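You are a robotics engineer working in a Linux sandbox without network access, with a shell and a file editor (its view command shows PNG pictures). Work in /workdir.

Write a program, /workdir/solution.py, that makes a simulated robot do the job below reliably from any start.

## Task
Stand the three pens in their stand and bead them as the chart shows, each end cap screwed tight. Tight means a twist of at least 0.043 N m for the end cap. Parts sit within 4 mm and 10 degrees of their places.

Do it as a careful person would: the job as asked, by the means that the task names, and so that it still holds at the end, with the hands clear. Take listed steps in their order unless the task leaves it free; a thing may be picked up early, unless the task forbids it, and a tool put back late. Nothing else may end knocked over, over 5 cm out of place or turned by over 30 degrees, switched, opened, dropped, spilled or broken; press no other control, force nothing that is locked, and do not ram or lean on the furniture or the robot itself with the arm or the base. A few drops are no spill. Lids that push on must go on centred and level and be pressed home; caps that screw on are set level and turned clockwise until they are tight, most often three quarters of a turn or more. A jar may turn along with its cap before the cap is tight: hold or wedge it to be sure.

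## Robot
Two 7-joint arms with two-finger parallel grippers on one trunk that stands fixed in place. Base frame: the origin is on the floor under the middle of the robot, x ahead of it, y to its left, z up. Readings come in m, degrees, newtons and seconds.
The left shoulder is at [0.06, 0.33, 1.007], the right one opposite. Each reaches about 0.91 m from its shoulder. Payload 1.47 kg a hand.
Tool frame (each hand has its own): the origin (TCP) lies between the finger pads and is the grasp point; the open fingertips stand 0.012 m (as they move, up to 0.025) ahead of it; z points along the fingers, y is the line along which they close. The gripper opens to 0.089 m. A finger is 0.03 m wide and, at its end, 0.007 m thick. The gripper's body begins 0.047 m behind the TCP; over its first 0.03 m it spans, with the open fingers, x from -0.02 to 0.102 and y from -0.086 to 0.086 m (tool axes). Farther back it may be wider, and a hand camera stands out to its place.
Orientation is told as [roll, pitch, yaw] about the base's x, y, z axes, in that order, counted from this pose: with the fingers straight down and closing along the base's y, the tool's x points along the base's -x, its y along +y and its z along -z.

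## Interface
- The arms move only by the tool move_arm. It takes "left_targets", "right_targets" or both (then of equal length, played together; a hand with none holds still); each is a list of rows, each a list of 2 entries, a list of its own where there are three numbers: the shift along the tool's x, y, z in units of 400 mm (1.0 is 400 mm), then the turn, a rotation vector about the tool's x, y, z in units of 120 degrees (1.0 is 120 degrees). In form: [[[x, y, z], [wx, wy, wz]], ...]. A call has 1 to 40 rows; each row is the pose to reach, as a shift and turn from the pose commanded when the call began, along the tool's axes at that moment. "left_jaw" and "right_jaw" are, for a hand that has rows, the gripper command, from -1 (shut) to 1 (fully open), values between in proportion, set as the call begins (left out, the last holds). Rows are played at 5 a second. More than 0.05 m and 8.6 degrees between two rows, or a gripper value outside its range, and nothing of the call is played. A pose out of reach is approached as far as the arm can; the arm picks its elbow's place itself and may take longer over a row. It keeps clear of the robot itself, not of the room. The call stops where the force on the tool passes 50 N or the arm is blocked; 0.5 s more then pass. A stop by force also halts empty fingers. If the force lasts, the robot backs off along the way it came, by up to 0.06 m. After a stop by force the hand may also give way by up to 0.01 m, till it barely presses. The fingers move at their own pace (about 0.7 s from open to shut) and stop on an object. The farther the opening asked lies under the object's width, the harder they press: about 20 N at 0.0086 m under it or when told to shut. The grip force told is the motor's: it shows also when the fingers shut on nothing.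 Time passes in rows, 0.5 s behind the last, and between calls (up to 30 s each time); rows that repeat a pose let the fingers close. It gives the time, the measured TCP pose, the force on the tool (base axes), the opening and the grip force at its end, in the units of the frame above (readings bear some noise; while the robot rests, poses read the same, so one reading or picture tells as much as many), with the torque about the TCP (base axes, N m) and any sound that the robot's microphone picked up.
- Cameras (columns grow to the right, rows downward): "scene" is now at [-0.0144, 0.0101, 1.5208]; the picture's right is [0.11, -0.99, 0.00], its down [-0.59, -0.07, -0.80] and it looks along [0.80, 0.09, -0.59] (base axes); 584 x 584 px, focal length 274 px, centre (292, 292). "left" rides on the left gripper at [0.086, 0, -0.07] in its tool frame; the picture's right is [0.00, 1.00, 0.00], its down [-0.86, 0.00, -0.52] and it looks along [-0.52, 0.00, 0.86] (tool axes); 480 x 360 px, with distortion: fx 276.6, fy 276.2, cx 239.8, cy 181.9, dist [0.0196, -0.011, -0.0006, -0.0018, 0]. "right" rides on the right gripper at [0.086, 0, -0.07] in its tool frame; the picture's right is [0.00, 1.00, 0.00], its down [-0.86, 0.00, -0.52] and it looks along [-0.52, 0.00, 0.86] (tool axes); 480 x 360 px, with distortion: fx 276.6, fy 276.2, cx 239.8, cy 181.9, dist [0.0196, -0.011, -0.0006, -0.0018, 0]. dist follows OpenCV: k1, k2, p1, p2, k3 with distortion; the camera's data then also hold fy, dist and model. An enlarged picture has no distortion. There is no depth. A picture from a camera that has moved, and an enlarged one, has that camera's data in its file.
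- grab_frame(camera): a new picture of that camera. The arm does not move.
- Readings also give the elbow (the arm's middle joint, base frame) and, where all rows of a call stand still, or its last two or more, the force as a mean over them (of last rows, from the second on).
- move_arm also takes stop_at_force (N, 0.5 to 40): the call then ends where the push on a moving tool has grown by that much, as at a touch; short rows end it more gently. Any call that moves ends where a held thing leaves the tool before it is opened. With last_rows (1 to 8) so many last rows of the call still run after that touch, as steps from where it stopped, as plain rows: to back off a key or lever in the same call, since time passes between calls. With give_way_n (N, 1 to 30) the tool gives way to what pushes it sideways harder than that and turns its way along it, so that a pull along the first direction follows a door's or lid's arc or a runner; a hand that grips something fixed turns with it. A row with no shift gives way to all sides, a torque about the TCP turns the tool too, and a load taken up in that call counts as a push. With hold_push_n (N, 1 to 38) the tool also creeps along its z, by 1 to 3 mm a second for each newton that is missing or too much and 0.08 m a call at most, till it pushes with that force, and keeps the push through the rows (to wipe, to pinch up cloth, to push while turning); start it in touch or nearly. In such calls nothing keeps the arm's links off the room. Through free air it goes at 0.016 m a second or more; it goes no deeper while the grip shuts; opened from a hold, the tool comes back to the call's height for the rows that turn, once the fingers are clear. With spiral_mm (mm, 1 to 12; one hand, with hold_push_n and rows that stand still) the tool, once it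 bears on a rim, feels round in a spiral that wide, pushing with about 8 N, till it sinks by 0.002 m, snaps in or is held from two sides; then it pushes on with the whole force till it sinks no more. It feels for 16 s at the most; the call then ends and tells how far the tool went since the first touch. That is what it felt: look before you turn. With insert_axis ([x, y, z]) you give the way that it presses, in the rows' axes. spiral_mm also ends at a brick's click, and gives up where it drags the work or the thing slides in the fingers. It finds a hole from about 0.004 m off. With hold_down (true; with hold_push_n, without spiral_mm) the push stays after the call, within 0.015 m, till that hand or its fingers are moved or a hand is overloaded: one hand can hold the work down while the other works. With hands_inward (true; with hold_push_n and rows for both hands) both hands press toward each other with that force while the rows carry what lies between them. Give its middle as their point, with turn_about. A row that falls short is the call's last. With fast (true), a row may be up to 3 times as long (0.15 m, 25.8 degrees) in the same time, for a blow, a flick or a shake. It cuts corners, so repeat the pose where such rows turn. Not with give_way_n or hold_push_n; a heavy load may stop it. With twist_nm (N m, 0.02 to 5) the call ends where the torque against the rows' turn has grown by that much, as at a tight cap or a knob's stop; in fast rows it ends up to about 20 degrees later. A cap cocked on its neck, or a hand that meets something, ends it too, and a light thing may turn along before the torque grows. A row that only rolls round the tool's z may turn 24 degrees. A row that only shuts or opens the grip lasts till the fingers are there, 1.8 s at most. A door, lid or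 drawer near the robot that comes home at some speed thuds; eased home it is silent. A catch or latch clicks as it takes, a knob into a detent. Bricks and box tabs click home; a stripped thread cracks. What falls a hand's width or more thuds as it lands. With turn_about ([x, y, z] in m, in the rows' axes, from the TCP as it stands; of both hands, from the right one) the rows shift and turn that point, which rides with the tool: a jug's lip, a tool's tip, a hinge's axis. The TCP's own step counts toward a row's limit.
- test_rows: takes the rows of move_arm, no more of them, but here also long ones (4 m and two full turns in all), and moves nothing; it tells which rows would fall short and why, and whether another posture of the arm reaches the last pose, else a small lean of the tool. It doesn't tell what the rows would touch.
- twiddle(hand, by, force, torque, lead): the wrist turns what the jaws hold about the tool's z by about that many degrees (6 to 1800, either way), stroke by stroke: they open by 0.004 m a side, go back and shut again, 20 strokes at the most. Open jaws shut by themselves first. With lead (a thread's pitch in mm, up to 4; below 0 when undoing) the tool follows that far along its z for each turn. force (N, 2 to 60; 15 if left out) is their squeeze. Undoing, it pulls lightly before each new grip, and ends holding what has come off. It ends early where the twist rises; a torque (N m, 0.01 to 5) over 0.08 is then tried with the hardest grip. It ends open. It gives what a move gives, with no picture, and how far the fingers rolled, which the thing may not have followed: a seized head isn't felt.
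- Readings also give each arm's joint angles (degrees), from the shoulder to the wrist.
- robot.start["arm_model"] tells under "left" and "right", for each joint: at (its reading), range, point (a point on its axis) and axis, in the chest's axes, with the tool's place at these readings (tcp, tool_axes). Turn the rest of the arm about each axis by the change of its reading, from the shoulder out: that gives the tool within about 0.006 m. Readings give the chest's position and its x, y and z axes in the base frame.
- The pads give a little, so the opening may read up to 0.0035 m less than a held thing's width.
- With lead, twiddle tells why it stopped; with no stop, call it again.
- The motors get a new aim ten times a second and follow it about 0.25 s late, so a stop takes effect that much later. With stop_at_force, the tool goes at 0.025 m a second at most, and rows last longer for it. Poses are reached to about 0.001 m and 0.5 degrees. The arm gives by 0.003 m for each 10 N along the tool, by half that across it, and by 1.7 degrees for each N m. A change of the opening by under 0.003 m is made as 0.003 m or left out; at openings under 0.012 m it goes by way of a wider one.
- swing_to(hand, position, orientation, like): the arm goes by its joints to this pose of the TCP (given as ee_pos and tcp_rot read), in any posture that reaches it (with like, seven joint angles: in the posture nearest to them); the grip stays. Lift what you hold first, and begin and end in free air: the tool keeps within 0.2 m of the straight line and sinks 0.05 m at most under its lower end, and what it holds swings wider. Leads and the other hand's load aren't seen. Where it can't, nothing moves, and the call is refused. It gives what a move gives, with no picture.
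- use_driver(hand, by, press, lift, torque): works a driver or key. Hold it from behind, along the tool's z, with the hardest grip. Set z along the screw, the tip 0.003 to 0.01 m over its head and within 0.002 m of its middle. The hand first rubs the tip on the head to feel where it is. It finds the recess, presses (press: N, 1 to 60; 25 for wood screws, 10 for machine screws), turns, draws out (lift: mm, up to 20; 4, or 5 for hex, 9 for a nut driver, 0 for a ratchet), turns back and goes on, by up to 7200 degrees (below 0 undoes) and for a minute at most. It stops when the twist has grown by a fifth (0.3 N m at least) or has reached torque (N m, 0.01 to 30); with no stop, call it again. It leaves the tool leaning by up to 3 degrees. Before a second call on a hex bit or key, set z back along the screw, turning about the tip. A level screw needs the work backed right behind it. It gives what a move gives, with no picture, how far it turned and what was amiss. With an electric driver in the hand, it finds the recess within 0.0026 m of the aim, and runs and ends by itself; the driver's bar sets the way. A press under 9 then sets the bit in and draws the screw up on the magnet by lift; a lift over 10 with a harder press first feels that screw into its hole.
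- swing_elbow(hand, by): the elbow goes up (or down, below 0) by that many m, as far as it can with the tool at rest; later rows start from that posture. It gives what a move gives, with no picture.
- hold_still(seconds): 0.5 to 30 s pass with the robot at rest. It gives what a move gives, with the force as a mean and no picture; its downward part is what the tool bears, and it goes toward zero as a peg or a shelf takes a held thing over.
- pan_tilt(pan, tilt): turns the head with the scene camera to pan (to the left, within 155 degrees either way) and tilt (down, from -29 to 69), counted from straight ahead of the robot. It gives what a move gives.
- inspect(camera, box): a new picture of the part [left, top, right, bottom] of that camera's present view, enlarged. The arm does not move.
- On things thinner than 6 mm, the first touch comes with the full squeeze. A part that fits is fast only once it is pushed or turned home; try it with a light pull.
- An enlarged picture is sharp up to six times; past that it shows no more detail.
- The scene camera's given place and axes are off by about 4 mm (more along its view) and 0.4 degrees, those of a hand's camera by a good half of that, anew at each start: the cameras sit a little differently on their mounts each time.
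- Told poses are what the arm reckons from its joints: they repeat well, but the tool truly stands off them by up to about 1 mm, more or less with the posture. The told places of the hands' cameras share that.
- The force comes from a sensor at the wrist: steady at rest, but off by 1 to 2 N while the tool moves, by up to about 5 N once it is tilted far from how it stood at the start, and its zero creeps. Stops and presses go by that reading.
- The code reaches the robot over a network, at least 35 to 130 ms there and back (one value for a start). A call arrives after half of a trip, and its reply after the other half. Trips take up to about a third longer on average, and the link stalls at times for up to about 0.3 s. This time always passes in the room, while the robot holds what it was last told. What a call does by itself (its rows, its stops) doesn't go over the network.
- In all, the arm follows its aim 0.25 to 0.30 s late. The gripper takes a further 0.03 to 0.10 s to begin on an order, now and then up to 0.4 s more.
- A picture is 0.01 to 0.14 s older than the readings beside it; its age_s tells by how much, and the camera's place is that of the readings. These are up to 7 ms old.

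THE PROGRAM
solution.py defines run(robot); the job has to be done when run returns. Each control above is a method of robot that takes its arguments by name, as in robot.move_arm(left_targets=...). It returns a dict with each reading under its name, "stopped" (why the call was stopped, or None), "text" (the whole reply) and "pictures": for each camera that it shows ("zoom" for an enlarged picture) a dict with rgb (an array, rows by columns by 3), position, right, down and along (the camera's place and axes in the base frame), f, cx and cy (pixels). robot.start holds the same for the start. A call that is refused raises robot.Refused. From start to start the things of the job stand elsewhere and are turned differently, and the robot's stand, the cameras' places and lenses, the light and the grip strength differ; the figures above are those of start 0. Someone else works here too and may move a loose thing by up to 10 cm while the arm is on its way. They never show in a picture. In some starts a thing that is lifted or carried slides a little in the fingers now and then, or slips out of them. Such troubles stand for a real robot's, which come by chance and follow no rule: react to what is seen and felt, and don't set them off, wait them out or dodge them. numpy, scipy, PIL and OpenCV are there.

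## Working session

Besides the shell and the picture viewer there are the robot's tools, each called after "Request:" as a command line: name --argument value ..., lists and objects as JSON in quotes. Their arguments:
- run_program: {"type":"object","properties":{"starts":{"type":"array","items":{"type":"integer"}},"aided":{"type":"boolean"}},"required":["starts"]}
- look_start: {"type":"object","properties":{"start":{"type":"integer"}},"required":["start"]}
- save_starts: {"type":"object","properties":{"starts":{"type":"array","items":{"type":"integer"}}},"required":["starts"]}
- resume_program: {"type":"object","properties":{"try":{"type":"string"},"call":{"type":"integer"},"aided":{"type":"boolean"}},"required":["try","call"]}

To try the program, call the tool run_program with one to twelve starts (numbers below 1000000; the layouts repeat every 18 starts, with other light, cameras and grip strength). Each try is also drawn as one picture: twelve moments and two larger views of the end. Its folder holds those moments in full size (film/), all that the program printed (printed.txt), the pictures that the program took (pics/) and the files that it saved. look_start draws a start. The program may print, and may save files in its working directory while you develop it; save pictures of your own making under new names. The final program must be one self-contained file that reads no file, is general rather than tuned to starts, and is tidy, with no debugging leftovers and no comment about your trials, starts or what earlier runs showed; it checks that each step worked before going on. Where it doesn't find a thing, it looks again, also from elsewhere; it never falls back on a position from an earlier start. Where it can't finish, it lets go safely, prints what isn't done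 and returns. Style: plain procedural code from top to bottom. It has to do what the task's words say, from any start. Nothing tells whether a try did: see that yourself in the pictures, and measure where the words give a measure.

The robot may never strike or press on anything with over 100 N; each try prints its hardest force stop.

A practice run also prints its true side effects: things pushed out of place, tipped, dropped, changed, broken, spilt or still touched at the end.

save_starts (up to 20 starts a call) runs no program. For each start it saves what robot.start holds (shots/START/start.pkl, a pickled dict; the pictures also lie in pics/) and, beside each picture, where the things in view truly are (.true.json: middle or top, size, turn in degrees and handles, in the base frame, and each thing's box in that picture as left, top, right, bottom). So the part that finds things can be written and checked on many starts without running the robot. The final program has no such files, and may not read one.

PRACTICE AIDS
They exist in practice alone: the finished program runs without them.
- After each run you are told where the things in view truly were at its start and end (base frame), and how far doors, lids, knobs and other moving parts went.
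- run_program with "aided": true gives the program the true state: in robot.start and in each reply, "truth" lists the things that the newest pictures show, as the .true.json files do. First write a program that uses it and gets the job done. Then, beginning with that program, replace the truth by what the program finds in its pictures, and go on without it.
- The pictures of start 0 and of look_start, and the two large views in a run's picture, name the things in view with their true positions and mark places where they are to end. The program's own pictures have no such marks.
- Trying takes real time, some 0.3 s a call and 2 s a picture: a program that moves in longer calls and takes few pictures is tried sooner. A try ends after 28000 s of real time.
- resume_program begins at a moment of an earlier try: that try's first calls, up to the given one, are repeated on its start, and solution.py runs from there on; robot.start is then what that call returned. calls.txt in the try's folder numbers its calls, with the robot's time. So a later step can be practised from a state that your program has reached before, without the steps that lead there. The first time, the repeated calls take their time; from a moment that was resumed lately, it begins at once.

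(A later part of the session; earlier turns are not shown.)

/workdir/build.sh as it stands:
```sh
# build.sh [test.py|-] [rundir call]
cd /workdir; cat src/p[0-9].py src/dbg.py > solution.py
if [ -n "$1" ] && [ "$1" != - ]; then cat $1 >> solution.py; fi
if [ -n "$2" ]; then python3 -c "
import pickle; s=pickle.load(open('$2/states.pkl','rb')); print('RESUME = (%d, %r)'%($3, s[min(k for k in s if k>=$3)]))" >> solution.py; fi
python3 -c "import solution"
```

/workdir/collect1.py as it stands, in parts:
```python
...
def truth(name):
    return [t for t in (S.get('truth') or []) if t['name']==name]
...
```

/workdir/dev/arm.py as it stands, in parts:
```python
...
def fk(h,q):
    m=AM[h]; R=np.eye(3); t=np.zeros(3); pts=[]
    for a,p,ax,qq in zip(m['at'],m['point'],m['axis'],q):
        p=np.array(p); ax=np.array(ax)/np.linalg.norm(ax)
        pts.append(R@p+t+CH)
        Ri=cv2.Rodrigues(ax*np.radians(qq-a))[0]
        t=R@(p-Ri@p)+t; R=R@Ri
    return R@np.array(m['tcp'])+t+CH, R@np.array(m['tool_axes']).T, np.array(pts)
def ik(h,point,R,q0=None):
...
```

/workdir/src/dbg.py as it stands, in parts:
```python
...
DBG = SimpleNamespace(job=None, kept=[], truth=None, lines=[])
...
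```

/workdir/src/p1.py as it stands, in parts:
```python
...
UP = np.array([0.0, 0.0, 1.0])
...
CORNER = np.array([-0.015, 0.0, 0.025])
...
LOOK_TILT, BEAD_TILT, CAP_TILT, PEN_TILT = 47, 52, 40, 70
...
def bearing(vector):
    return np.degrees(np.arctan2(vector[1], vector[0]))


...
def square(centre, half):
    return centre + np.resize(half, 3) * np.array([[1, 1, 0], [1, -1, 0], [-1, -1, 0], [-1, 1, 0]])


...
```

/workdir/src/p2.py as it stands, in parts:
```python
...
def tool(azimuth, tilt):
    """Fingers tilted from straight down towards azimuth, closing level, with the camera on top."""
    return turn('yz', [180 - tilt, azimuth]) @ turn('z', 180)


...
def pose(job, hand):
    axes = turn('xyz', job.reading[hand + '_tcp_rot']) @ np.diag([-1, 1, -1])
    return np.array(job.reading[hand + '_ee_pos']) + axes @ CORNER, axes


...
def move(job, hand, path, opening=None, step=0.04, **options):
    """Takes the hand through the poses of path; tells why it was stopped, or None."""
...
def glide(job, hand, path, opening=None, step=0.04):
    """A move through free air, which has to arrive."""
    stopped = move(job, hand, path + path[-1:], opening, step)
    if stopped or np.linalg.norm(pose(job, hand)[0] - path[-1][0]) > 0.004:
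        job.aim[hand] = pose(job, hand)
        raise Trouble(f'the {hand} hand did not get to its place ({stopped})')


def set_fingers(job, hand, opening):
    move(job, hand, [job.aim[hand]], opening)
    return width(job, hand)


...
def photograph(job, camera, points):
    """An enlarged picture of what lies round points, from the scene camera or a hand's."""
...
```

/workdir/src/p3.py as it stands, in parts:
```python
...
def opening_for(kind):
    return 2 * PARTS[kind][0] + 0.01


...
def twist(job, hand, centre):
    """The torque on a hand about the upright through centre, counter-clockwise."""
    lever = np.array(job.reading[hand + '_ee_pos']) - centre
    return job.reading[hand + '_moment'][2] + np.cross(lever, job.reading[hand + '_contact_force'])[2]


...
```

```bash
cd /workdir; cat > dev/t_like.py <<'E'
from arm import *
np.set_printoptions(suppress=True,linewidth=160)
for h in AM: print(h,{k:np.round(v,3).tolist() for k,v in AM[h].items()})
for h,q in [('right',[30,21,-23,130,-30,-19,31]),('right',[-15,18,38,139,30,-24,-31]),('right',[44,17,-38,140,-31,-24,32]),('right',[19,17,7,112,-11,5,9]),('right',[16,42,1,72,0,19,0]),('left',[-28,-15,8,146,11,3,-8]),('left',[-10,22,19,129,27,-19,-27])]:
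    P,R,_=fk(h,q); print(q, ik(h,P+R@CORNER,R).round())
E
cd dev; python3 t_like.py; grep -h "swing" ../runs/02[0-4]*/printed.txt | cut -c1-300 | sort | uniq -c | head
```

```text
Traceback (most recent call last):
  File "/workdir/dev/t_like.py", line 3, in <module>
    for h in AM: print(h,{k:np.round(v,3).tolist() for k,v in AM[h].items()})
                            ~~~~~~~~^^^^^
numpy._core._exceptions._UFuncOutputCastingError: Cannot cast ufunc 'multiply' output from dtype('float64') to dtype('bool') with casting rule 'same_kind'
```

View /workdir/runs/025_start40/film.png

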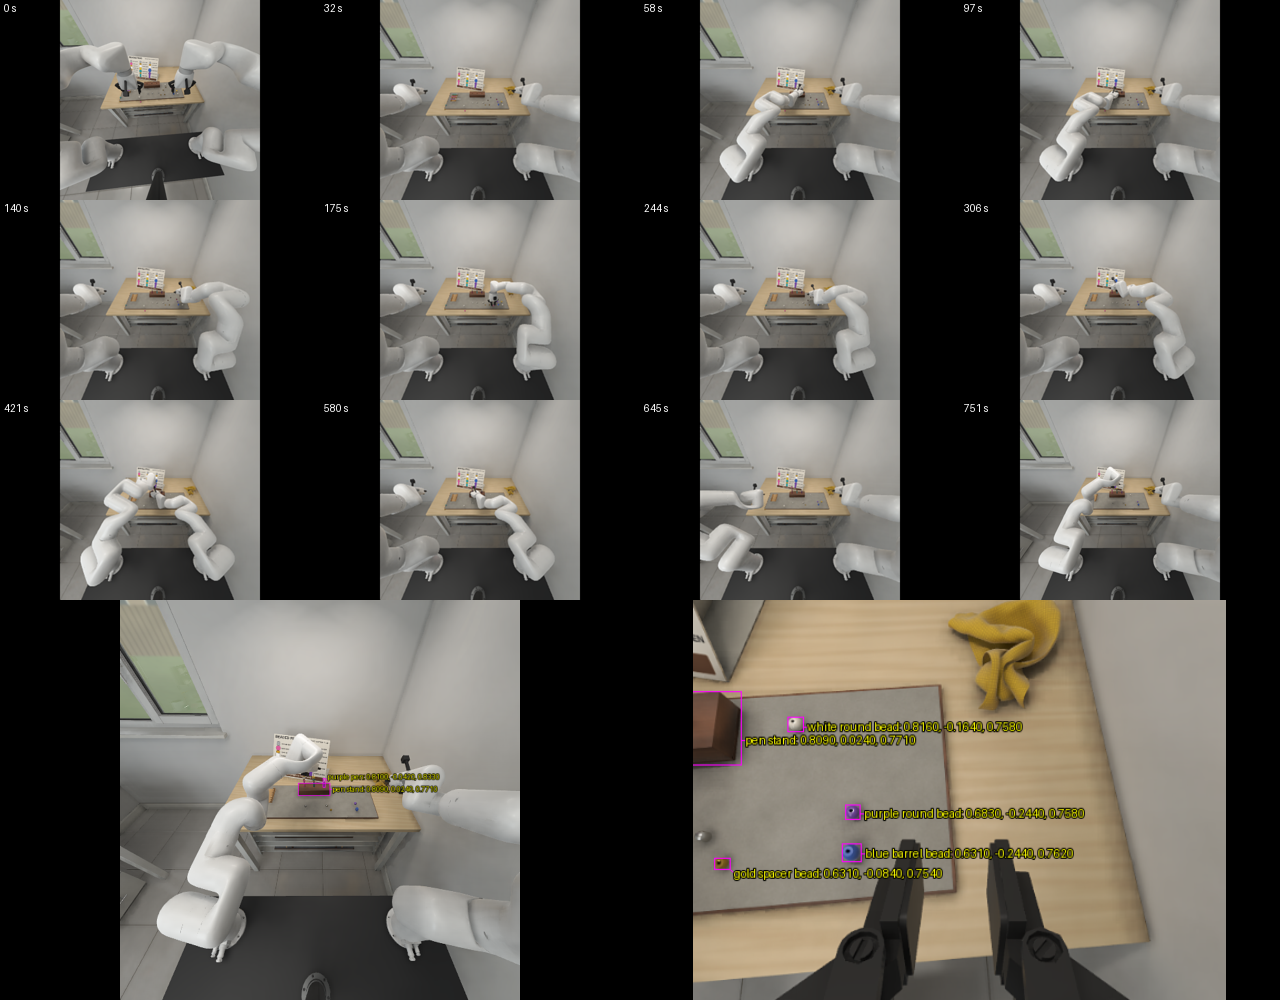

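```bash
cd /workdir/dev; sed -i "s/^for h in AM: print.*/print({k:v for k,v in AM['right'].items()}, [k for k in AM])/" t_like.py; python3 t_like.py; grep -rh "efused\|swing_to" ../runs/02[0-4]*/printed.txt | cut -c1-400 | sort | uniq -c | head -20
```

```text
{'at': [83.31, -19.25, -49.76, 116.0, -14.93, 77.18, -141.43], 'range': [[-175.0, 175.0], [-116.0, 118.0], [-175.0, 175.0], [-3.0, 181.0], [-175.0, 175.0], [-95.0, 178.0], [-175.0, 175.0]], 'point': [[0.06, -0.33, 0.0], [0.06, -0.33, 0.0], [0.0487, -0.4259, 0.2766], [0.0923, -0.3988, 0.2878], [0.3788, -0.1958, 0.2846], [0.3788, -0.1958, 0.2846], [0.4381, -0.1484, 0.1876]], 'axis': [[0.0, 0.0, 1.0], [-0.9932, 0.1165, 0.0], [-0.0384, -0.3275, 0.9441], [-0.5577, 0.791, 0.2517], [0.7621, 0.6081, -0.2224], [-0.6236, 0.7817, 0.0006], [-0.0007, 0.0002, -1.0]], 'slides': [False, False, False, False, False, False, False], 'tcp': [0.438, -0.1484, 0.0378], 'tool_axes': [[-1.0, -0.0002, 0.0007], [-0.0002, 1.0, 0.0002], [-0.0007, 0.0002, -1.0]]} ['left', 'right']
[30, 21, -23, 130, -30, -19, 31] [ 15.  19.  -1. 132.   1. -18.  -0.]
[-15, 18, 38, 139, 30, -24, -31] [ 14.  14.   1. 141.  -1. -22.   1.]
[44, 17, -38, 140, -31, -24, 32] [ 14.  14.   0. 142.  -0. -22.   0.]
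[19, 17, 7, 112, -11, 5, 9] [ 27.  17.  -1. 112.  -0.   5.   1.]
[16, 42, 1, 72, 0, 19, 0] [16. 42.  1. 72.  0. 19. -0.]
[-28, -15, 8, 146, 11, 3, -8] [-21. -15.  -0. 146.   0.   3.   0.]
[-10, 22, 19, 129, 27, -19, -27] [  3.  21.   0. 131.   0. -18.   0.]
      2 refused [ 0.6  -0.3   0.86] it found no way there; nothing moved
      3 refused [ 0.62 -0.2   0.84] it found no way there; nothing moved
      1 refused [ 0.63 -0.01  1.  ] it found no way there; nothing moved
      2 refused [ 0.63 -0.01  1.08] it found no way there; nothing moved
      2 refused [ 0.63 -0.01  1.15] it found no way there; nothing moved
      1 refused [ 0.63 -0.01  1.25] it found no way there; nothing moved
      2 refused [ 0.65 -0.13  1.  ] it found no way there; nothing moved
      2 refused [ 0.66 -0.13  0.86] it found no way there; nothing moved
      3 refused [ 0.66 -0.19  1.  ] it found no way there; nothing moved
      1 refused [ 0.68 -0.26  1.  ] it found no way there; nothing moved
      2 refused [ 0.68 -0.3   1.  ] it found no way there; nothing moved
      1 refused [ 0.78 -0.25  0.95] it found no way there; nothing moved
```

```bash
cd /workdir; cat > dev/x_torque.py <<'E'

def TEST(job):
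    hand='left'; centre=job.aim[hand][0]
    start,end=(centre,tool(7.04,CAP_TILT)),(centre,tool(-57.96,CAP_TILT))
    def feel(n,sec):
        out=[]
        for _ in range(n):
            job.reading=job.robot.hold_still(seconds=sec); out.append([twist(job,hand,centre),twist(job,'right',centre)])
        return np.array(out)
    for stroke in range(12):
        glide(job,hand,[job.aim[hand],start],opening_for('end cap'))
        glide(job,hand,[start,end],0)
        first=twist(job,hand,centre)
        a=feel(6,0.5)
        if stroke==0: print(job.reading['text']); print(job.reading.keys())
        set_fingers(job,hand,opening_for('end cap'))
        b=feel(6,0.5)
        photograph(job,hand,square(centre,0.03))
        t=[(x['name'],x.get('turn'),x.get('middle')) for x in DBG.truth if ('cap' in x['name'] or x['name']=='pink pen') and x['middle'][2]>0.8] if stroke else DBG.truth[:1]
        print(stroke,round(first,3),(a[:,0]*100).round().astype(int),(b[:,0]*100).round().astype(int),(a.mean(0)-b.mean(0)).round(3),t)
E
sh build.sh dev/x_torque.py runs/025_start40 344; cat shots/0/pics/*scene.true.json | head -c 700
```

```text
{"time_s": 0.0, "things": [{"name": "pen stand", "centre": [0.798, 0.082, 0.771], "size": [0.21, 0.08, 0.042], "yaw": -90.0, "tilt": 0, "foot_top_z": [0.75, 0.792], "box": [269, 310, 323, 335]}, {"name": "pink pen", "centre": [0.753, 0.362, 0.771], "size": [0.011, 0.011, 0.155], "yaw": 0.0, "tilt": 90, "foot_top_z": [0.766, 0.777], "box": [207, 322, 244, 326]}, {"name": "pink round bead", "centre": [0.753, -0.263, 0.758], "size": [0.018, 0.017, 0.016], "yaw": 171.0, "tilt": 0, "foot_top_z": [0.75, 0.766]}, {"name": "gold spacer bead", "centre": [0.58, 0.356, 0.754], "size": [0.014, 0.013, 0.009], "yaw": -146.0, "tilt": 0, "foot_top_z": [0.75, 0.759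]}, {"name": "white cube bead", "centre": [0
```

```bash
cd /workdir; sed -i "s/t=\[.*/t=[(x['name'][:4],x['yaw'],x['centre'][2]) for x in DBG.truth if ('cap' in x['name'] or x['name']=='pink pen') and x['centre'][2]>0.8]/" dev/x_torque.py; sh build.sh dev/x_torque.py runs/025_start40 344
```

```text
(no output)
```

Request:
resume_program --try "025_start40" --call 344 --aided true

```text
start 40: the program ran to its end; ended at 548 s after 2 calls; force stops 0; side effects: pen pink is still touched; pen tip is still touched; picture: runs/026_start40/film.png
truly, at the start (base frame, m): pen stand middle [0.807, 0.021, 0.771], turned -90.0 degrees; pink pen middle [0.761, 0.302, 0.771], turned 0.0 degrees; pink round bead middle [0.726, -0.237, 0.758], turned -168.0 degrees; gold spacer bead middle [0.566, 0.401, 0.747], turned -89.0 degrees; white cube bead middle [0.631, -0.294, 0.757], turned -90.0 degrees; gold spacer bead middle [0.631, -0.084, 0.754], turned -60.0 degrees; pink round bead middle [0.546, 0.16, 0.748], turned -62.0 degrees; teal pen middle [0.805, 0.302, 0.771], turned 0.0 degrees; gold spacer bead middle [0.711, -0.122, 0.754], turned -40.0 degrees; teal round bead middle [0.622, 0.402, 0.758], turned 70.0 degrees; yellow cube bead middle [0.683, -0.294, 0.757], turned -90.0 degrees; white round bead middle [0.816, -0.164, 0.758], turned 22.0 degrees; gold spacer bead middle [0.633, -0.132, 0.754], turned 127.0 degrees; purple pen middle [0.717, 0.301, 0.771], turned 0.0 degrees; purple round bead middle [0.683, -0.244, 0.758], turned -90.0 degrees; blue barrel bead middle [0.631, -0.244, 0.762], turned -90.0 degrees
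truly, at the end (base frame, m): pen stand middle [0.809, 0.024, 0.771], turned -89.0 degrees; pink pen middle [0.808, 0.088, 0.833], turned -20.0 degrees; pink round bead middle [0.808, 0.088, 0.846], turned 50.0 degrees; gold spacer bead middle [0.566, 0.401, 0.747], turned -89.0 degrees; white cube bead middle [0.807, 0.088, 0.871], turned -58.0 degrees; gold spacer bead middle [0.631, -0.084, 0.754], turned -60.0 degrees; pink round bead middle [0.806, 0.087, 0.896], turned -82.0 degrees; teal pen middle [0.809, 0.024, 0.833], turned -29.0 degrees; gold spacer bead middle [0.807, 0.087, 0.883], turned -33.0 degrees; teal round bead middle [0.622, 0.402, 0.758], turned 70.0 degrees; yellow cube bead middle [0.683, -0.294, 0.757], turned -90.0 degrees; gold spacer bead middle [0.633, -0.132, 0.754], turned 127.0 degrees; purple pen middle [0.81, -0.041, 0.833], turned -36.0 degrees; purple round bead middle [0.683, -0.244, 0.758], turned -90.0 degrees; blue barrel bead middle [0.631, -0.244, 0.762], turned -90.0 degrees; white round bead middle [0.612, 0.178, 0.758], turned 168.0 degrees
TypeError: 'NoneType' object is not iterable
 [1215, 1235, 1227]

done 0 [(6, False), (0, False), (0, False)]
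```

```bash
cd /workdir; sed -n '1215p;1227p;1235p' solution.py; cat runs/026_start40/calls.txt | tail -4
```

```text
        (TEST or main)(job)
        out=[(x['name'][:4],x['yaw'],x['centre'][2]) for x in DBG.truth if ('cap' in x['name'] or x['name']=='pink pen') and x['centre'][2]>0.8]
        a=feel(6,0.5)
343 539.4 s move_arm
344 542.2 s move_arm
345 545.2 s move_arm
346 548.0 s move_arm
```

```bash
cd /workdir; sed -i "s/^        out=\[(x.*/        out=[]/" dev/x_torque.py; sh build.sh dev/x_torque.py runs/025_start40 344
```

```text
(no output)
```

Request:
resume_program --try "025_start40" --call 344 --aided true

```text
start 40: the program ran to its end; ended at 760 s after 178 calls; force stops 0; side effects: pen pink is still touched; pen tip is still touched; picture: runs/027_start40/film.png
truly, at the start (base frame, m): pen stand middle [0.807, 0.021, 0.771], turned -90.0 degrees; pink pen middle [0.761, 0.302, 0.771], turned 0.0 degrees; pink round bead middle [0.726, -0.237, 0.758], turned -168.0 degrees; gold spacer bead middle [0.566, 0.401, 0.747], turned -89.0 degrees; white cube bead middle [0.631, -0.294, 0.757], turned -90.0 degrees; gold spacer bead middle [0.631, -0.084, 0.754], turned -60.0 degrees; pink round bead middle [0.546, 0.16, 0.748], turned -62.0 degrees; teal pen middle [0.805, 0.302, 0.771], turned 0.0 degrees; gold spacer bead middle [0.711, -0.122, 0.754], turned -40.0 degrees; teal round bead middle [0.622, 0.402, 0.758], turned 70.0 degrees; yellow cube bead middle [0.683, -0.294, 0.757], turned -90.0 degrees; white round bead middle [0.816, -0.164, 0.758], turned 22.0 degrees; gold spacer bead middle [0.633, -0.132, 0.754], turned 127.0 degrees; purple pen middle [0.717, 0.301, 0.771], turned 0.0 degrees;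 purple round bead middle [0.683, -0.244, 0.758], turned -90.0 degrees; blue barrel bead middle [0.631, -0.244, 0.762], turned -90.0 degrees
truly, at the end (base frame, m): pen stand middle [0.808, 0.023, 0.771], turned -89.0 degrees; pink pen middle [0.805, 0.089, 0.833], turned -89.0 degrees; pink round bead middle [0.804, 0.088, 0.846], turned -19.0 degrees; white cube bead middle [0.803, 0.088, 0.871], turned -127.0 degrees; pink round bead middle [0.801, 0.089, 0.895], turned -151.0 degrees; teal pen middle [0.808, 0.023, 0.833], turned -29.0 degrees; gold spacer bead middle [0.802, 0.089, 0.883], turned -102.0 degrees; purple pen middle [0.809, -0.042, 0.833], turned -35.0 degrees; gold spacer bead middle [0.803, 0.089, 0.859], turned 180.0 degrees; end cap middle [0.801, 0.089, 0.912], turned -96.0 degrees; pen bead board middle [0.722, 0.021, 0.745], turned -90.0 degrees; pen chart middle [1.048, 0.129, 0.873], turned -104.0 degrees; pen rest middle [0.761, 0.331, 0.761], turned -90.0 degrees
eft_tcp_rot: [-0.2, 40.3, 121.9]
left_contact_force: [-0.7, -1.0, 0.4]
left_mean force: [-0.71, -0.97, 0.44]
left_moment: [0.07, -0.06, 0.05]
left_grip_width: 0.0129
left_grip_force: 25.3
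left_joint angles: [-7.2, 51.8, 32.5, 66.3, 7.5, 38.8, -54.9]
left_elbow: [0.319, 0.3338, 1.153]
right_ee_pos: [0.7952, 0.0813, 0.8199]
right_tcp_rot: [0.2, 69.7, -150.6]
right_contact_force: [3.4, 2.3, 4.0]
right_mean force: [3.54, 2.51, 4.01]
right_moment: [-0.43, 0.63, 0.01]
right_grip_width: 0.0109
right_grip_force: 25.1
right_joint angles: [29.7, 74.4, -1.0, 63.2, -0.1, -27.3, 1.0]
right_elbow: [0.318, -0.1839, 1.0349]
chest position: [-0.0, -0.0001, 1.0071]
chest axes: [[1.0, 0.0, 0.0], [0.0, 1.0, 0.0], [0.0, 0.0, 1.0]]
head pan, tilt: [0.0, 46.0]
dict_keys(['stopped', 'text', 'clock', 'left_ee_pos', 'left_tcp_rot', 'left_contact_force', 'left_mean force', 'left_moment', 'left_grip_width', 'left_grip_force', 'left_joint angles', 'left_elbow', 'right_ee_pos', 'right_tcp_rot', 'right_contact_force', 'right_mean force', 'right_moment', 'right_grip_width', 'right_grip_force', 'right_joint angles', 'right_elbow', 'chest position', 'chest axes', 'head pan, tilt', 'truth', 'pictures'])
0 0.068 [8 6 5 6 4 6] [4 5 4 3 5 5] [ 0.011 -0.031] [('pink', -20.0, 0.833), ('end ', -26.0, 0.912)]
1 0.08 [7 8 7 7 8 7] [5 5 5 7 5 5] [ 0.017 -0.042] [('pink', -21.0, 0.833), ('end ', -28.0, 0.912)]
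2 0.109 [ 7  9 10  9  8  8] [5 5 6 6 6 5] [ 0.025 -0.032] [('pink', -27.0, 0.833), ('end ', -33.0, 0.912)]
3 0.126 [13 13 12 13 13 12] [5 7 6 5 5 7] [ 0.062 -0.092] [('pink', -39.0, 0.833), ('end ', -45.0, 0.912)]
4 0.172 [16 18 18 16 14 15] [12 11 12 12 11 12] [ 0.049 -0.092] [('pink', -44.0, 0.833), ('end ', -51.0, 0.912)]
5 0.144 [11 11 11 10 12 10] [3 3 4 4 4 6] [ 0.065 -0.03 ] [('pink', -48.0, 0.833), ('end ', -54.0, 0.912)]
6 0.117 [11 14 12 11 11 12] [0 0 2 1 1 2] [ 0.105 -0.023] [('pink', -55.0, 0.833), ('end ', -62.0, 0.912)]
7 0.084 [10 10 10 10 11 10] [8 8 9 9 9 9] [ 0.015 -0.038] [('pink', -63.0, 0.833), ('end ', -70.0, 0.912)]
8 0.14 [13 12 13 12 13 12] [9 8 7 5 9 9] [ 0.051 -0.116] [('pink', -68.0, 0.833), ('end ', -75.0, 0.912)]
9 0.189 [19 17 17 16 15 15] [ 8 10  8 10 10  9] [ 0.076 -0.054] [('pink', -77.0, 0.833), ('end ', -83.0, 0.912)]
10 0.187 [17 17 17 17 17 16] [10  9  9  9 10  9] [ 0.075 -0.082] [('pink', -85.0, 0.833), ('end ', -92.0, 0.912)]
<run_path>.Trouble: the left hand did not get to its place (None)
 [1215, 1233, 274]

done 0 [(6, False), (0, False), (0, False)]
```

```bash
cd /workdir; grep -E "^#(28[0-9]|29[0-9]|30[0-4]|31[56]|32[56]|33[56]|34[56]|35[3-9]) " runs/025_start40/moves.txt | cut -c1-130; awk 'NR%3!=0' runs/027_start40/moves.txt | cut -c1-130| sed -n '1,4p;13,30p'
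```

```text
#280 385 swing left [0.538 0.526 1.029] q[-28 -15   8 145  12   3  -9] e[0.04 0.31 1.3 ] F[-0.8, -0.7, 1.1] w0.0129
#281 387 move_ left [0.538 0.527 1.028] q[-28 -15   7 146  12   3 -10] e[0.04 0.31 1.3 ] F[-0.7, -1.2, 1.5] w0.0129
#282 389 swing right [ 0.686 -0.035  1.008] q[ 17  18   7 109 -12   6   9] e[ 0.19 -0.28  1.27] F[2.1, 1.5, 2.6] w0.0261
#283 390 move_ right [ 0.686 -0.035  1.008] q[ 17  18   7 109 -11   6   9] e[ 0.19 -0.28  1.27] F[2.1, 1.6, 2.1] w0.0261
#285 393 swing right [0.767 0.065 1.008] q[29 41  1 73 -1 18  1] e[ 0.26 -0.22  1.19] F[2.5, 1.5, 2.2] w0.0261
#286 395 move_ right [0.758 0.06  0.835] q[ 30  64  -1  82   0 -36   1] e[ 0.31 -0.19  1.09] F[2.9, 1.9, 3.5] w0.0257
#287 398 move_ right [0.794 0.081 0.82 ] q[ 30  74  -1  64   0 -28   1] e[ 0.32 -0.18  1.04] F[3.3, 1.8, 3.5] w0.0261
#288 399 move_ right [0.794 0.081 0.82 ] q[ 30  74  -1  64   0 -28   1] e[ 0.32 -0.18  1.03] F[3.1, 1.4, 3.6] w0.0109
#289 400 move_ left [0.537 0.527 1.028] q[-28 -15   7 146  12   3 -10] e[0.04 0.31 1.3 ] F[-0.8, -0.4, 0.9] w0.0129
#290 402 swing left [0.768 0.14  1.028] q[18 24 -3 97  3 12 -2] e[0.22 0.28 1.25] F[-0.4, -0.7, 1.4] w0.0129
#291 405 move_ left [0.774 0.142 1.029] q[ -8  37  24  71  21  49 -60] e[0.28 0.34 1.21] F[-0.5, -0.1, 0.6] w0.0129
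#292 406 move_ left [0.807 0.164 0.979] q[ -8  47  23  63  19  49 -63] e[0.31 0.34 1.17] F[-0.3, -0.1, 0.4] w0.0129
#294 408 move_ left [0.739 0.121 0.979] q[-10  32  27  87  24  38 -64] e[0.26 0.34 1.23] F[-0.5, -0.5, 0.3] w0.0129
#297 410 move_ left [0.804 0.092 0.944] q[ -1  50  23  63  17  42 -59] e[0.32 0.32 1.16] F[-0.3, 0.0, 0.4] w0.0129
#298 413 move_ left [0.805 0.093 0.937] q[ -1  51  23  64  18  42 -59] e[0.32 0.32 1.16] F[-0.3, -0.6, 1.8] w0.0129
#299 416 move_ left [0.802 0.087 0.935] q[ 44  48 -33  75   6  27  30] e[0.26 0.18 1.17] F[-0.6, -0.8, 0.6] w0.0231
#300 419 move_ left [0.804 0.092 0.936] q[ -3  51  25  65  15  40 -58] e[0.32 0.32 1.16] F[-0.4, 0.7, 0.8] w0.0129
#301 421 move_ left [0.803 0.088 0.935] q[ 44  48 -34  75   6  27  30] e[0.26 0.18 1.17] F[-0.5, -1.2, 0.9] w0.0228
#302 424 move_ left [0.804 0.091 0.936] q[ -3  51  25  65  15  40 -58] e[0.32 0.32 1.16] F[0.4, -1.3, 0.9] w0.0129
#303 427 move_ left [0.803 0.087 0.935] q[ 43  48 -32  75   4  27  32] e[0.26 0.18 1.17] F[-0.6, -1.0, 1.7] w0.0231
#304 430 move_ left [0.804 0.091 0.935] q[ -3  50  25  66  16  40 -59] e[0.32 0.32 1.16] F[-0.7, -2.1, 0.5] w0.0129
#315 461 move_ left [0.802 0.088 0.936] q[ 43  48 -32  76   4  26  32] e[0.26 0.18 1.17] F[-1.0, -1.0, 1.3] w0.0231
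#316 464 move_ left [0.804 0.091 0.935] q[ -4  51  27  66  13  39 -58] e[0.32 0.32 1.16] F[-0.6, -2.5, 1.2] w0.0129
#325 489 move_ left [0.801 0.087 0.935] q[ 42  47 -30  76   2  26  33] e[0.26 0.18 1.17] F[-0.8, -0.8, 1.2] w0.0231
#326 492 move_ left [0.803 0.092 0.935] q[ -5  51  29  66  11  39 -56] e[0.32 0.33 1.16] F[-0.1, -2.9, 0.6] w0.0129
#335 517 move_ left [0.801 0.088 0.935] q[ 41  47 -29  76  -1  26  34] e[0.26 0.19 1.18] F[-0.8, -0.6, 1.2] w0.0231
#336 520 move_ left [0.803 0.092 0.934] q[ -7  52  32  66   9  39 -55] e[0.32 0.33 1.15] F[-0.2, -2.7, 0.9] w0.0129
#345 545 move_ left [0.801 0.088 0.934] q[ 40  46 -28  76  -2  26  35] e[0.26 0.19 1.18] F[-1.0, -0.8, 1.3] w0.0228
#346 548 move_ left [0.803 0.092 0.935] q[ -7  52  32  66   7  39 -54] e[0.32 0.33 1.15] F[-0.8, -0.6, 0.6] w0.0129
#353 568 move_ left [0.8   0.089 0.935] q[ 40  46 -27  76  -4  26  36] e[0.26 0.19 1.18] F[-0.5, -0.8, 1.0] w0.0231
#354 570 move_ left [0.802 0.093 0.935] q[ -8  52  34  67   6  38 -54] e[0.32 0.34 1.15] F[-1.2, -2.1, 2.8] w0.0129
#355 571 move_ left [0.802 0.093 0.934] q[ -8  52  34  67   6  38 -54] e[0.32 0.34 1.15] F[-0.2, -0.2, 0.7] w0.0231
#356 573 move_ left [0.802 0.093 0.978] q[ -7  50  34  63   6  44 -52] e[0.31 0.33 1.16] F[-0.4, -0.9, 0.5] w0.0231
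#357 574 move_ left [0.77  0.144 0.979] q[-17  40  36  79  13  40 -59] e[0.28 0.36 1.2 ] F[-0.3, -0.1, 1.0] w0.0231
#359 575 move_ left [0.77  0.144 1.008] q[-16  39  36  76  12  44 -57] e[0.28 0.36 1.21] F[0.1, -0.4, 0.5] w0.0231
#345 545 move_ left [0.8   0.088 0.934] q[ 40  46 -28  76  -2  26  35] e[0.26 0.19 1.18] F[-0.7, -0.9, 1.6] w0.0228
#346 548 move_ left [0.803 0.093 0.935] q[ -7  52  32  66   8  39 -55] e[0.32 0.34 1.15] F[-0.5, -1.1, 0.7] w0.0129
#361 564 move_ left [0.801 0.088 0.935] q[ 40  46 -28  76  -3  26  36] e[0.26 0.19 1.18] F[-0.7, -0.8, 1.2] w0.0231
#362 567 move_ left [0.802 0.093 0.935] q[ -8  52  33  66   7  39 -54] e[0.32 0.34 1.15] F[-1.0, -0.9, 3.1] w0.0129
#441 661 move_ left [0.8   0.088 0.934] q[ 40  46 -27  76  -3  26  36] e[0.26 0.19 1.18] F[-1.2, -0.7, 1.4] w0.0228
#442 664 move_ left [0.802 0.093 0.934] q[ -8  52  33  66   6  39 -54] e[0.32 0.34 1.15] F[-1.6, -1.7, 1.5] w0.0129
#457 680 move_ left [0.8   0.088 0.934] q[ 40  46 -27  77  -4  26  37] e[0.26 0.19 1.18] F[-1.3, -0.8, 0.8] w0.0228
#458 683 move_ left [0.802 0.093 0.935] q[ -8  52  34  67   6  38 -54] e[0.32 0.34 1.15] F[-0.7, -1.9, 2.5] w0.0129
#473 699 move_ left [0.8   0.089 0.935] q[ 39  46 -26  76  -5  26  37] e[0.26 0.19 1.18] F[-1.0, -0.9, 1.1] w0.0231
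#474 702 move_ left [0.801 0.092 0.934] q[ -7  52  33  66   7  39 -54] e[0.32 0.34 1.15] F[-1.0, -2.6, 1.6] w0.0132
#489 719 move_ left [0.799 0.088 0.934] q[ 40  46 -27  77  -4  26  36] e[0.26 0.19 1.18] F[-1.0, -1.0, 1.1] w0.0231
#490 722 move_ left [0.802 0.091 0.935] q[ -8  52  34  67   6  38 -54] e[0.32 0.34 1.15] F[-0.5, -3.2, 1.6] w0.0129
#505 738 move_ left [0.8   0.089 0.935] q[ 39  46 -26  77  -4  26  37] e[0.26 0.19 1.18] F[-0.7, -1.1, 1.1] w0.0231
#506 741 move_ left [0.801 0.091 0.935] q[ -8  52  34  67   5  38 -54] e[0.32 0.34 1.15] F[-0.7, -4.1, 2.2] w0.0129
#521 757 move_ left [0.8   0.089 0.934] q[ 39  46 -26  76  -5  26  37] e[0.26 0.2  1.18] F[-1.2, -1.3, 1.6] w0.0228
#522 760 move_ left [0.801 0.089 0.935] q[ -8  52  35  67   5  38 -53] e[0.32 0.34 1.15] F[0.2, -5.3, 1.8] w0.0129
```

```bash
cd /workdir; cat > dev/x_torque.py <<'E'

def TEST(job):
    hand='left'; centre=job.aim[hand][0]
    start,end=(centre,tool(7.04,CAP_TILT)),(centre,tool(-57.96,CAP_TILT))
    def feel(n,sec):
        out=[]
        for _ in range(n):
            job.reading=job.robot.hold_still(seconds=sec); out.append([twist(job,hand,centre),twist(job,'right',centre)])
        return np.array(out).mean(0)
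    for stroke in range(34):
        glide(job,hand,[job.aim[hand],start],opening_for('end cap'))
        err=pose(job,hand)[0]-centre
        job.aim[hand]=pose(job,hand)
        move(job,hand,[start],0)
        stopped=move(job,hand,[end],twist_nm=0.05)
        az=bearing(pose(job,hand)[1][:,2])
        a=feel(2,0.5); F=job.reading[hand+'_mean force']
        set_fingers(job,hand,opening_for('end cap'))
        b=feel(2,0.5)
        photograph(job,hand,square(centre,0.03))
        t=[(x['yaw']) for x in DBG.truth if ('cap' in x['name'] or x['name']=='pink pen') and x['centre'][2]>0.8]
        print(stroke,bool(stopped),round(az),(err*1000).round(1),b.round(2),(a-b).round(3),t, (np.array(F)-job.reading[hand+'_mean force']).round(1))
        if stopped: s=stopped
    print(s)
E
sh build.sh dev/x_torque.py runs/025_start40 300
```

```text
(no output)
```

Request:
resume_program --try "025_start40" --call 300 --aided true

```text
start 40: the program ran to its end; ended at 775 s after 306 calls; force stops 0; side effects: pen pink is still touched; picture: runs/028_start40/film.png
truly, at the start (base frame, m): pen stand middle [0.807, 0.021, 0.771], turned -90.0 degrees; pink pen middle [0.761, 0.302, 0.771], turned 0.0 degrees; pink round bead middle [0.726, -0.237, 0.758], turned -168.0 degrees; gold spacer bead middle [0.566, 0.401, 0.747], turned -89.0 degrees; white cube bead middle [0.631, -0.294, 0.757], turned -90.0 degrees; gold spacer bead middle [0.631, -0.084, 0.754], turned -60.0 degrees; pink round bead middle [0.546, 0.16, 0.748], turned -62.0 degrees; teal pen middle [0.805, 0.302, 0.771], turned 0.0 degrees; gold spacer bead middle [0.711, -0.122, 0.754], turned -40.0 degrees; teal round bead middle [0.622, 0.402, 0.758], turned 70.0 degrees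; yellow cube bead middle [0.683, -0.294, 0.757], turned -90.0 degrees; white round bead middle [0.816, -0.164, 0.758], turned 22.0 degrees; gold spacer bead middle [0.633, -0.132, 0.754], turned 127.0 degrees; purple pen middle [0.717, 0.301, 0.771], turned 0.0 degrees; purple round bead middle [0.683, -0.244, 0.758], turned -90.0 degrees; blue barrel bead middle [0.631, -0.244, 0.762], turned -90.0 degrees
truly, at the end (base frame, m): pen stand middle [0.809, 0.022, 0.771], turned -89.0 degrees; pink pen middle [0.806, 0.087, 0.833], turned -9.0 degrees; pink round bead middle [0.806, 0.086, 0.846], turned 61.0 degrees; gold spacer bead middle [0.566, 0.401, 0.747], turned -89.0 degrees; white cube bead middle [0.804, 0.086, 0.871], turned -47.0 degrees; gold spacer bead middle [0.631, -0.084, 0.754], turned -60.0 degrees; pink round bead middle [0.803, 0.086, 0.896], turned -71.0 degrees; teal pen middle [0.808, 0.022, 0.833], turned -29.0 degrees; gold spacer bead middle [0.804, 0.086, 0.883], turned -22.0 degrees; teal round bead middle [0.622, 0.402, 0.758], turned 70.0 degrees; yellow cube bead middle [0.683, -0.294, 0.757], turned -90.0 degrees; gold spacer bead middle [0.633, -0.132, 0.754], turned 127.0 degrees; purple pen middle [0.81, -0.043, 0.833], turned -36.0 degrees; purple round bead middle [0.683, -0.244, 0.758], turned -90.0 degrees; blue barrel bead middle [0.631, -0.244, 0.762], turned -90.0 degrees; white round bead middle [0.612, 0.178, 0.758], turned 168.0 degrees
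[ 0.4 -0.3 -0.6] [0.03 0.  ] [ 0.033 -0.014] [-19.0] [ 0.  -2.8  0.1]
6 False -58 [-0.7 -0.  -0.1] [ 0.02 -0.  ] [ 0.043 -0.029] [-19.0] [-0.7 -2.5  2.4]
7 False -58 [0.5 0.2 0.4] [0.04 0.02] [0.018 0.001] [-19.0] [-0.6 -2.1  2.8]
8 True 5 [-0.6  0.1 -0.8] [ 0.08 -0.  ] [ 0.004 -0.014] [-17.0] [ 0.5 -0.7 -0.1]
9 False -58 [-0.1 -0.7  0.9] [0.04 0.04] [-0.044 -0.025] [-17.0] [-0.1 -2.2  0. ]
10 False -57 [ 0.1  0.2 -0.8] [ 0.05 -0.01] [-0.022  0.033] [-17.0] [ 0.2 -1.4 -0.2]
11 False -58 [ 0.6  0.1 -0.2] [0.06 0.04] [ 0.005 -0.056] [-17.0] [ 0.2 -2.2  0. ]
12 False -58 [-0.7  0.2 -0.2] [ 0.09 -0.01] [-0.01   0.047] [-17.0] [-0.2 -1.7 -0.4]
13 False -58 [-0.2 -0.4  0.1] [ 0.08 -0.  ] [-0.019  0.038] [-17.0] [ 0.4 -2.6 -0.4]
14 True 5 [0.4 0.4 0.5] [ 0.1  -0.01] [0.013 0.028] [-14.0] [-0.4 -0.5  0. ]
15 False -58 [ 0.1  0.6 -0.1] [ 0.07 -0.01] [-0.041  0.002] [-14.0] [-0.1 -1.5 -0.4]
16 False -58 [-0.1 -0.3 -0.1] [0.06 0.  ] [-0.009 -0.006] [-14.0] [-0.6 -1.5 -0.1]
17 False -58 [-0.6 -0.1 -0.6] [0.03 0.03] [ 0.008 -0.028] [-14.0] [-0.5 -0.9 -0. ]
18 False -58 [ 0.  -0.   0.6] [ 0.05 -0.01] [0.014 0.023] [-14.0] [-0.5 -2.4  2.6]
19 False -57 [-0.1  0.3 -0.5] [0.06 0.03] [ 0.013 -0.034] [-14.0] [-0.8 -2.2  0.3]
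20 False -58 [ 0.1 -0.2  0.3] [0.05 0.01] [ 0.035 -0.003] [-14.0] [-0.6 -1.   2.6]
21 False -58 [-0.3 -0.   0.2] [0.07 0.01] [-0.017 -0.01 ] [-14.0] [-1.1 -1.8  0.4]
22 False -58 [ 0.2 -0.2 -0.4] [0.04 0.  ] [ 0.035 -0.062] [-14.0] [-0.5 -1.2 -0.2]
23 True -28 [-0.1 -0.2 -0.3] [0.09 0.02] [ 0.016 -0.048] [-14.0] [ 0.6 -0.4 -0. ]
24 True 6 [-0.5  0.2 -0.2] [0.08 0.05] [0.006 0.002] [-14.0] [ 0.  -0.2  0. ]
25 True 6 [-0.  -0.3  0.1] [0.13 0.04] [-0.015  0.009] [-14.0] [0.3 0.1 0.2]
26 True 6 [-0.   0.1 -0.4] [0.07 0.  ] [-0.031  0.021] [-13.0] [0.2 0.4 0.1]
27 True 6 [ 0.2  0.1 -0.3] [0.08 0.  ] [-0.023  0.043] [-13.0] [ 0.6 -0.2  0.2]
28 True 7 [ 0.6 -0.  -0.1] [0.08 0.03] [ 0.051 -0.026] [-12.0] [ 0.9 -0.9  0.2]
29 True 6 [-0.4  0.1  0.2] [ 0.12 -0.01] [-0.003  0.009] [-12.0] [ 0.6 -0.4  0.1]
30 True 5 [-0.2 -0.2 -0.3] [0.11 0.02] [ 0.028 -0.   ] [-11.0] [ 0.5 -1.5 -0.1]
31 True 7 [-0.1  0.1 -0.2] [0.1 0. ] [-0.006  0.006] [-9.0] [ 0.2 -0.9  0. ]
32 True 6 [-0.2  0.8  0.2] [0.15 0.02] [-0.021  0.009] [-9.0] [ 1.5 -0.5  0.6]
33 True 6 [ 0.  -0.1  0.3] [0.1  0.03] [-0.002 -0.006] [-9.0] [ 1.3 -0.6  0.5]
stopped in row 2 (left hand): the torque grew by the amount asked; the commanded pose is now the measured one
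done 0 [(6, False), (0, False), (0, False)]
```

```bash
cd /workdir; cat > dev/x_torque.py <<'E'

def TEST(job):
    hand='left'; centre=job.aim[hand][0]
    start,end=(centre,tool(7.04,CAP_TILT)),(centre,tool(-57.96,CAP_TILT))
    def angles():
        p,a=job.aim[hand]
        glide(job,hand,[(p+0.03*UP,a)],opening_for('end cap'))
        photograph(job,hand,square(centre,0.05))
        t={x['name'][:4]:x['yaw'] for x in DBG.truth if ('cap' in x['name'] or x['name']=='pink pen') and x['centre'][2]>0.8}
        glide(job,hand,[(p,a)])
        return t
    def stroke(tw):
        glide(job,hand,[job.aim[hand],start],opening_for('end cap'))
        job.aim[hand]=pose(job,hand)
        move(job,hand,[start,start],0)
        stopped=move(job,hand,[end],**({'twist_nm':tw} if tw else {}))
        az=bearing(pose(job,hand)[1][:,2])
        set_fingers(job,hand,opening_for('end cap'))
        return round(7-az)
    out=[]
    for k in range(40):
        out.append(stroke(0.035))
        if k>18: print(out[-1],angles())
        if k>18 and max(out[-2:])<10: break
    print(out)
    for tw in (0.05,0.05,0.07,0.07,0.09,0.09,0.11,0.11,0.13,0.13,0.16,0.16,0,0,0.05):
        print(tw,stroke(tw),angles())
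E
sh build.sh dev/x_torque.py runs/025_start40 300
```

```text
(no output)
```

Request:
resume_program --try "025_start40" --call 300 --aided true

```text
start 40: the program ran to its end; ended at 763 s after 272 calls; force stops 0; side effects: pen pink is still touched; picture: runs/029_start40/film.png
truly, at the start (base frame, m): pen stand middle [0.807, 0.021, 0.771], turned -90.0 degrees; pink pen middle [0.761, 0.302, 0.771], turned 0.0 degrees; pink round bead middle [0.726, -0.237, 0.758], turned -168.0 degrees; gold spacer bead middle [0.566, 0.401, 0.747], turned -89.0 degrees; white cube bead middle [0.631, -0.294, 0.757], turned -90.0 degrees; gold spacer bead middle [0.631, -0.084, 0.754], turned -60.0 degrees; pink round bead middle [0.546, 0.16, 0.748], turned -62.0 degrees; teal pen middle [0.805, 0.302, 0.771], turned 0.0 degrees; gold spacer bead middle [0.711, -0.122, 0.754], turned -40.0 degrees; teal round bead middle [0.622, 0.402, 0.758], turned 70.0 degrees; yellow cube bead middle [0.683, -0.294, 0.757], turned -90.0 degrees; white round bead middle [0.816, -0.164, 0.758], turned 22.0 degrees; gold spacer bead middle [0.633, -0.132, 0.754], turned 127.0 degrees; purple pen middle [0.717, 0.301, 0.771], turned 0.0 degrees; purple round bead middle [0.683, -0.244, 0.758], turned -90.0 degrees; blue barrel bead middle [0.631, -0.244, 0.762], turned -90.0 degrees
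truly, at the end (base frame, m): pen stand middle [0.809, 0.02, 0.771], turned -89.0 degrees; pink pen middle [0.805, 0.086, 0.833], turned 2.0 degrees; pink round bead middle [0.805, 0.086, 0.846], turned 72.0 degrees; white cube bead middle [0.803, 0.086, 0.871], turned -36.0 degrees; pink round bead middle [0.802, 0.086, 0.896], turned -59.0 degrees; teal pen middle [0.809, 0.02, 0.833], turned -28.0 degrees; gold spacer bead middle [0.803, 0.086, 0.883], turned -11.0 degrees; purple pen middle [0.81, -0.045, 0.833], turned -36.0 degrees; gold spacer bead middle [0.804, 0.086, 0.859], turned -89.0 degrees; end cap middle [0.802, 0.087, 0.912], turned -4.0 degrees; pen bead board middle [0.722, 0.021, 0.745], turned -90.0 degrees; pen chart middle [1.048, 0.129, 0.873], turned -104.0 degrees; pen rest middle [0.761, 0.331, 0.761], turned -90.0 degrees
18 {'pink': -9.0, 'end ': 43.0}
2 {'pink': -6.0, 'end ': 41.0}
65 {'pink': -6.0, 'end ': -23.0}
65 {'pink': -6.0, 'end ': -88.0}
1 {'pink': -6.0, 'end ': -90.0}
65 {'pink': -6.0, 'end ': -155.0}
65 {'pink': -6.0, 'end ': 140.0}
2 {'pink': -5.0, 'end ': 138.0}
65 {'pink': -5.0, 'end ': 74.0}
8 {'pink': -2.0, 'end ': 67.0}
64 {'pink': -2.0, 'end ': 7.0}
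1 {'pink': 1.0, 'end ': 5.0}
1 {'pink': 3.0, 'end ': 6.0}
[65, 65, 65, 65, 65, 65, 65, 2, 2, 65, 65, 2, 65, 10, 65, 65, 65, 2, 65, 18, 2, 65, 65, 1, 65, 65, 2, 65, 8, 64, 1, 1]
0.05 1 {'pink': 3.0, 'end ': 6.0}
0.05 3 {'pink': 6.0, 'end ': 5.0}
0.07 3 {'pink': 7.0, 'end ': 5.0}
0.07 10 {'pink': 7.0, 'end ': 0.0}
0.09 9 {'pink': 8.0, 'end ': 2.0}
0.09 13 {'pink': 9.0, 'end ': 2.0}
0.11 65 {'pink': 6.0, 'end ': -1.0}
0.11 25 {'pink': 5.0, 'end ': -2.0}
0.13 65 {'pink': 3.0, 'end ': -4.0}
0.13 11 {'pink': 4.0, 'end ': -1.0}
0.16 65 {'pink': 3.0, 'end ': -4.0}
0.16 65 {'pink': 2.0, 'end ': -5.0}
0 64 {'pink': 2.0, 'end ': -5.0}
0 64 {'pink': 0.0, 'end ': -7.0}
0.05 2 {'pink': 2.0, 'end ': -4.0}
done 0 [(6, False), (0, False), (0, False)]
```

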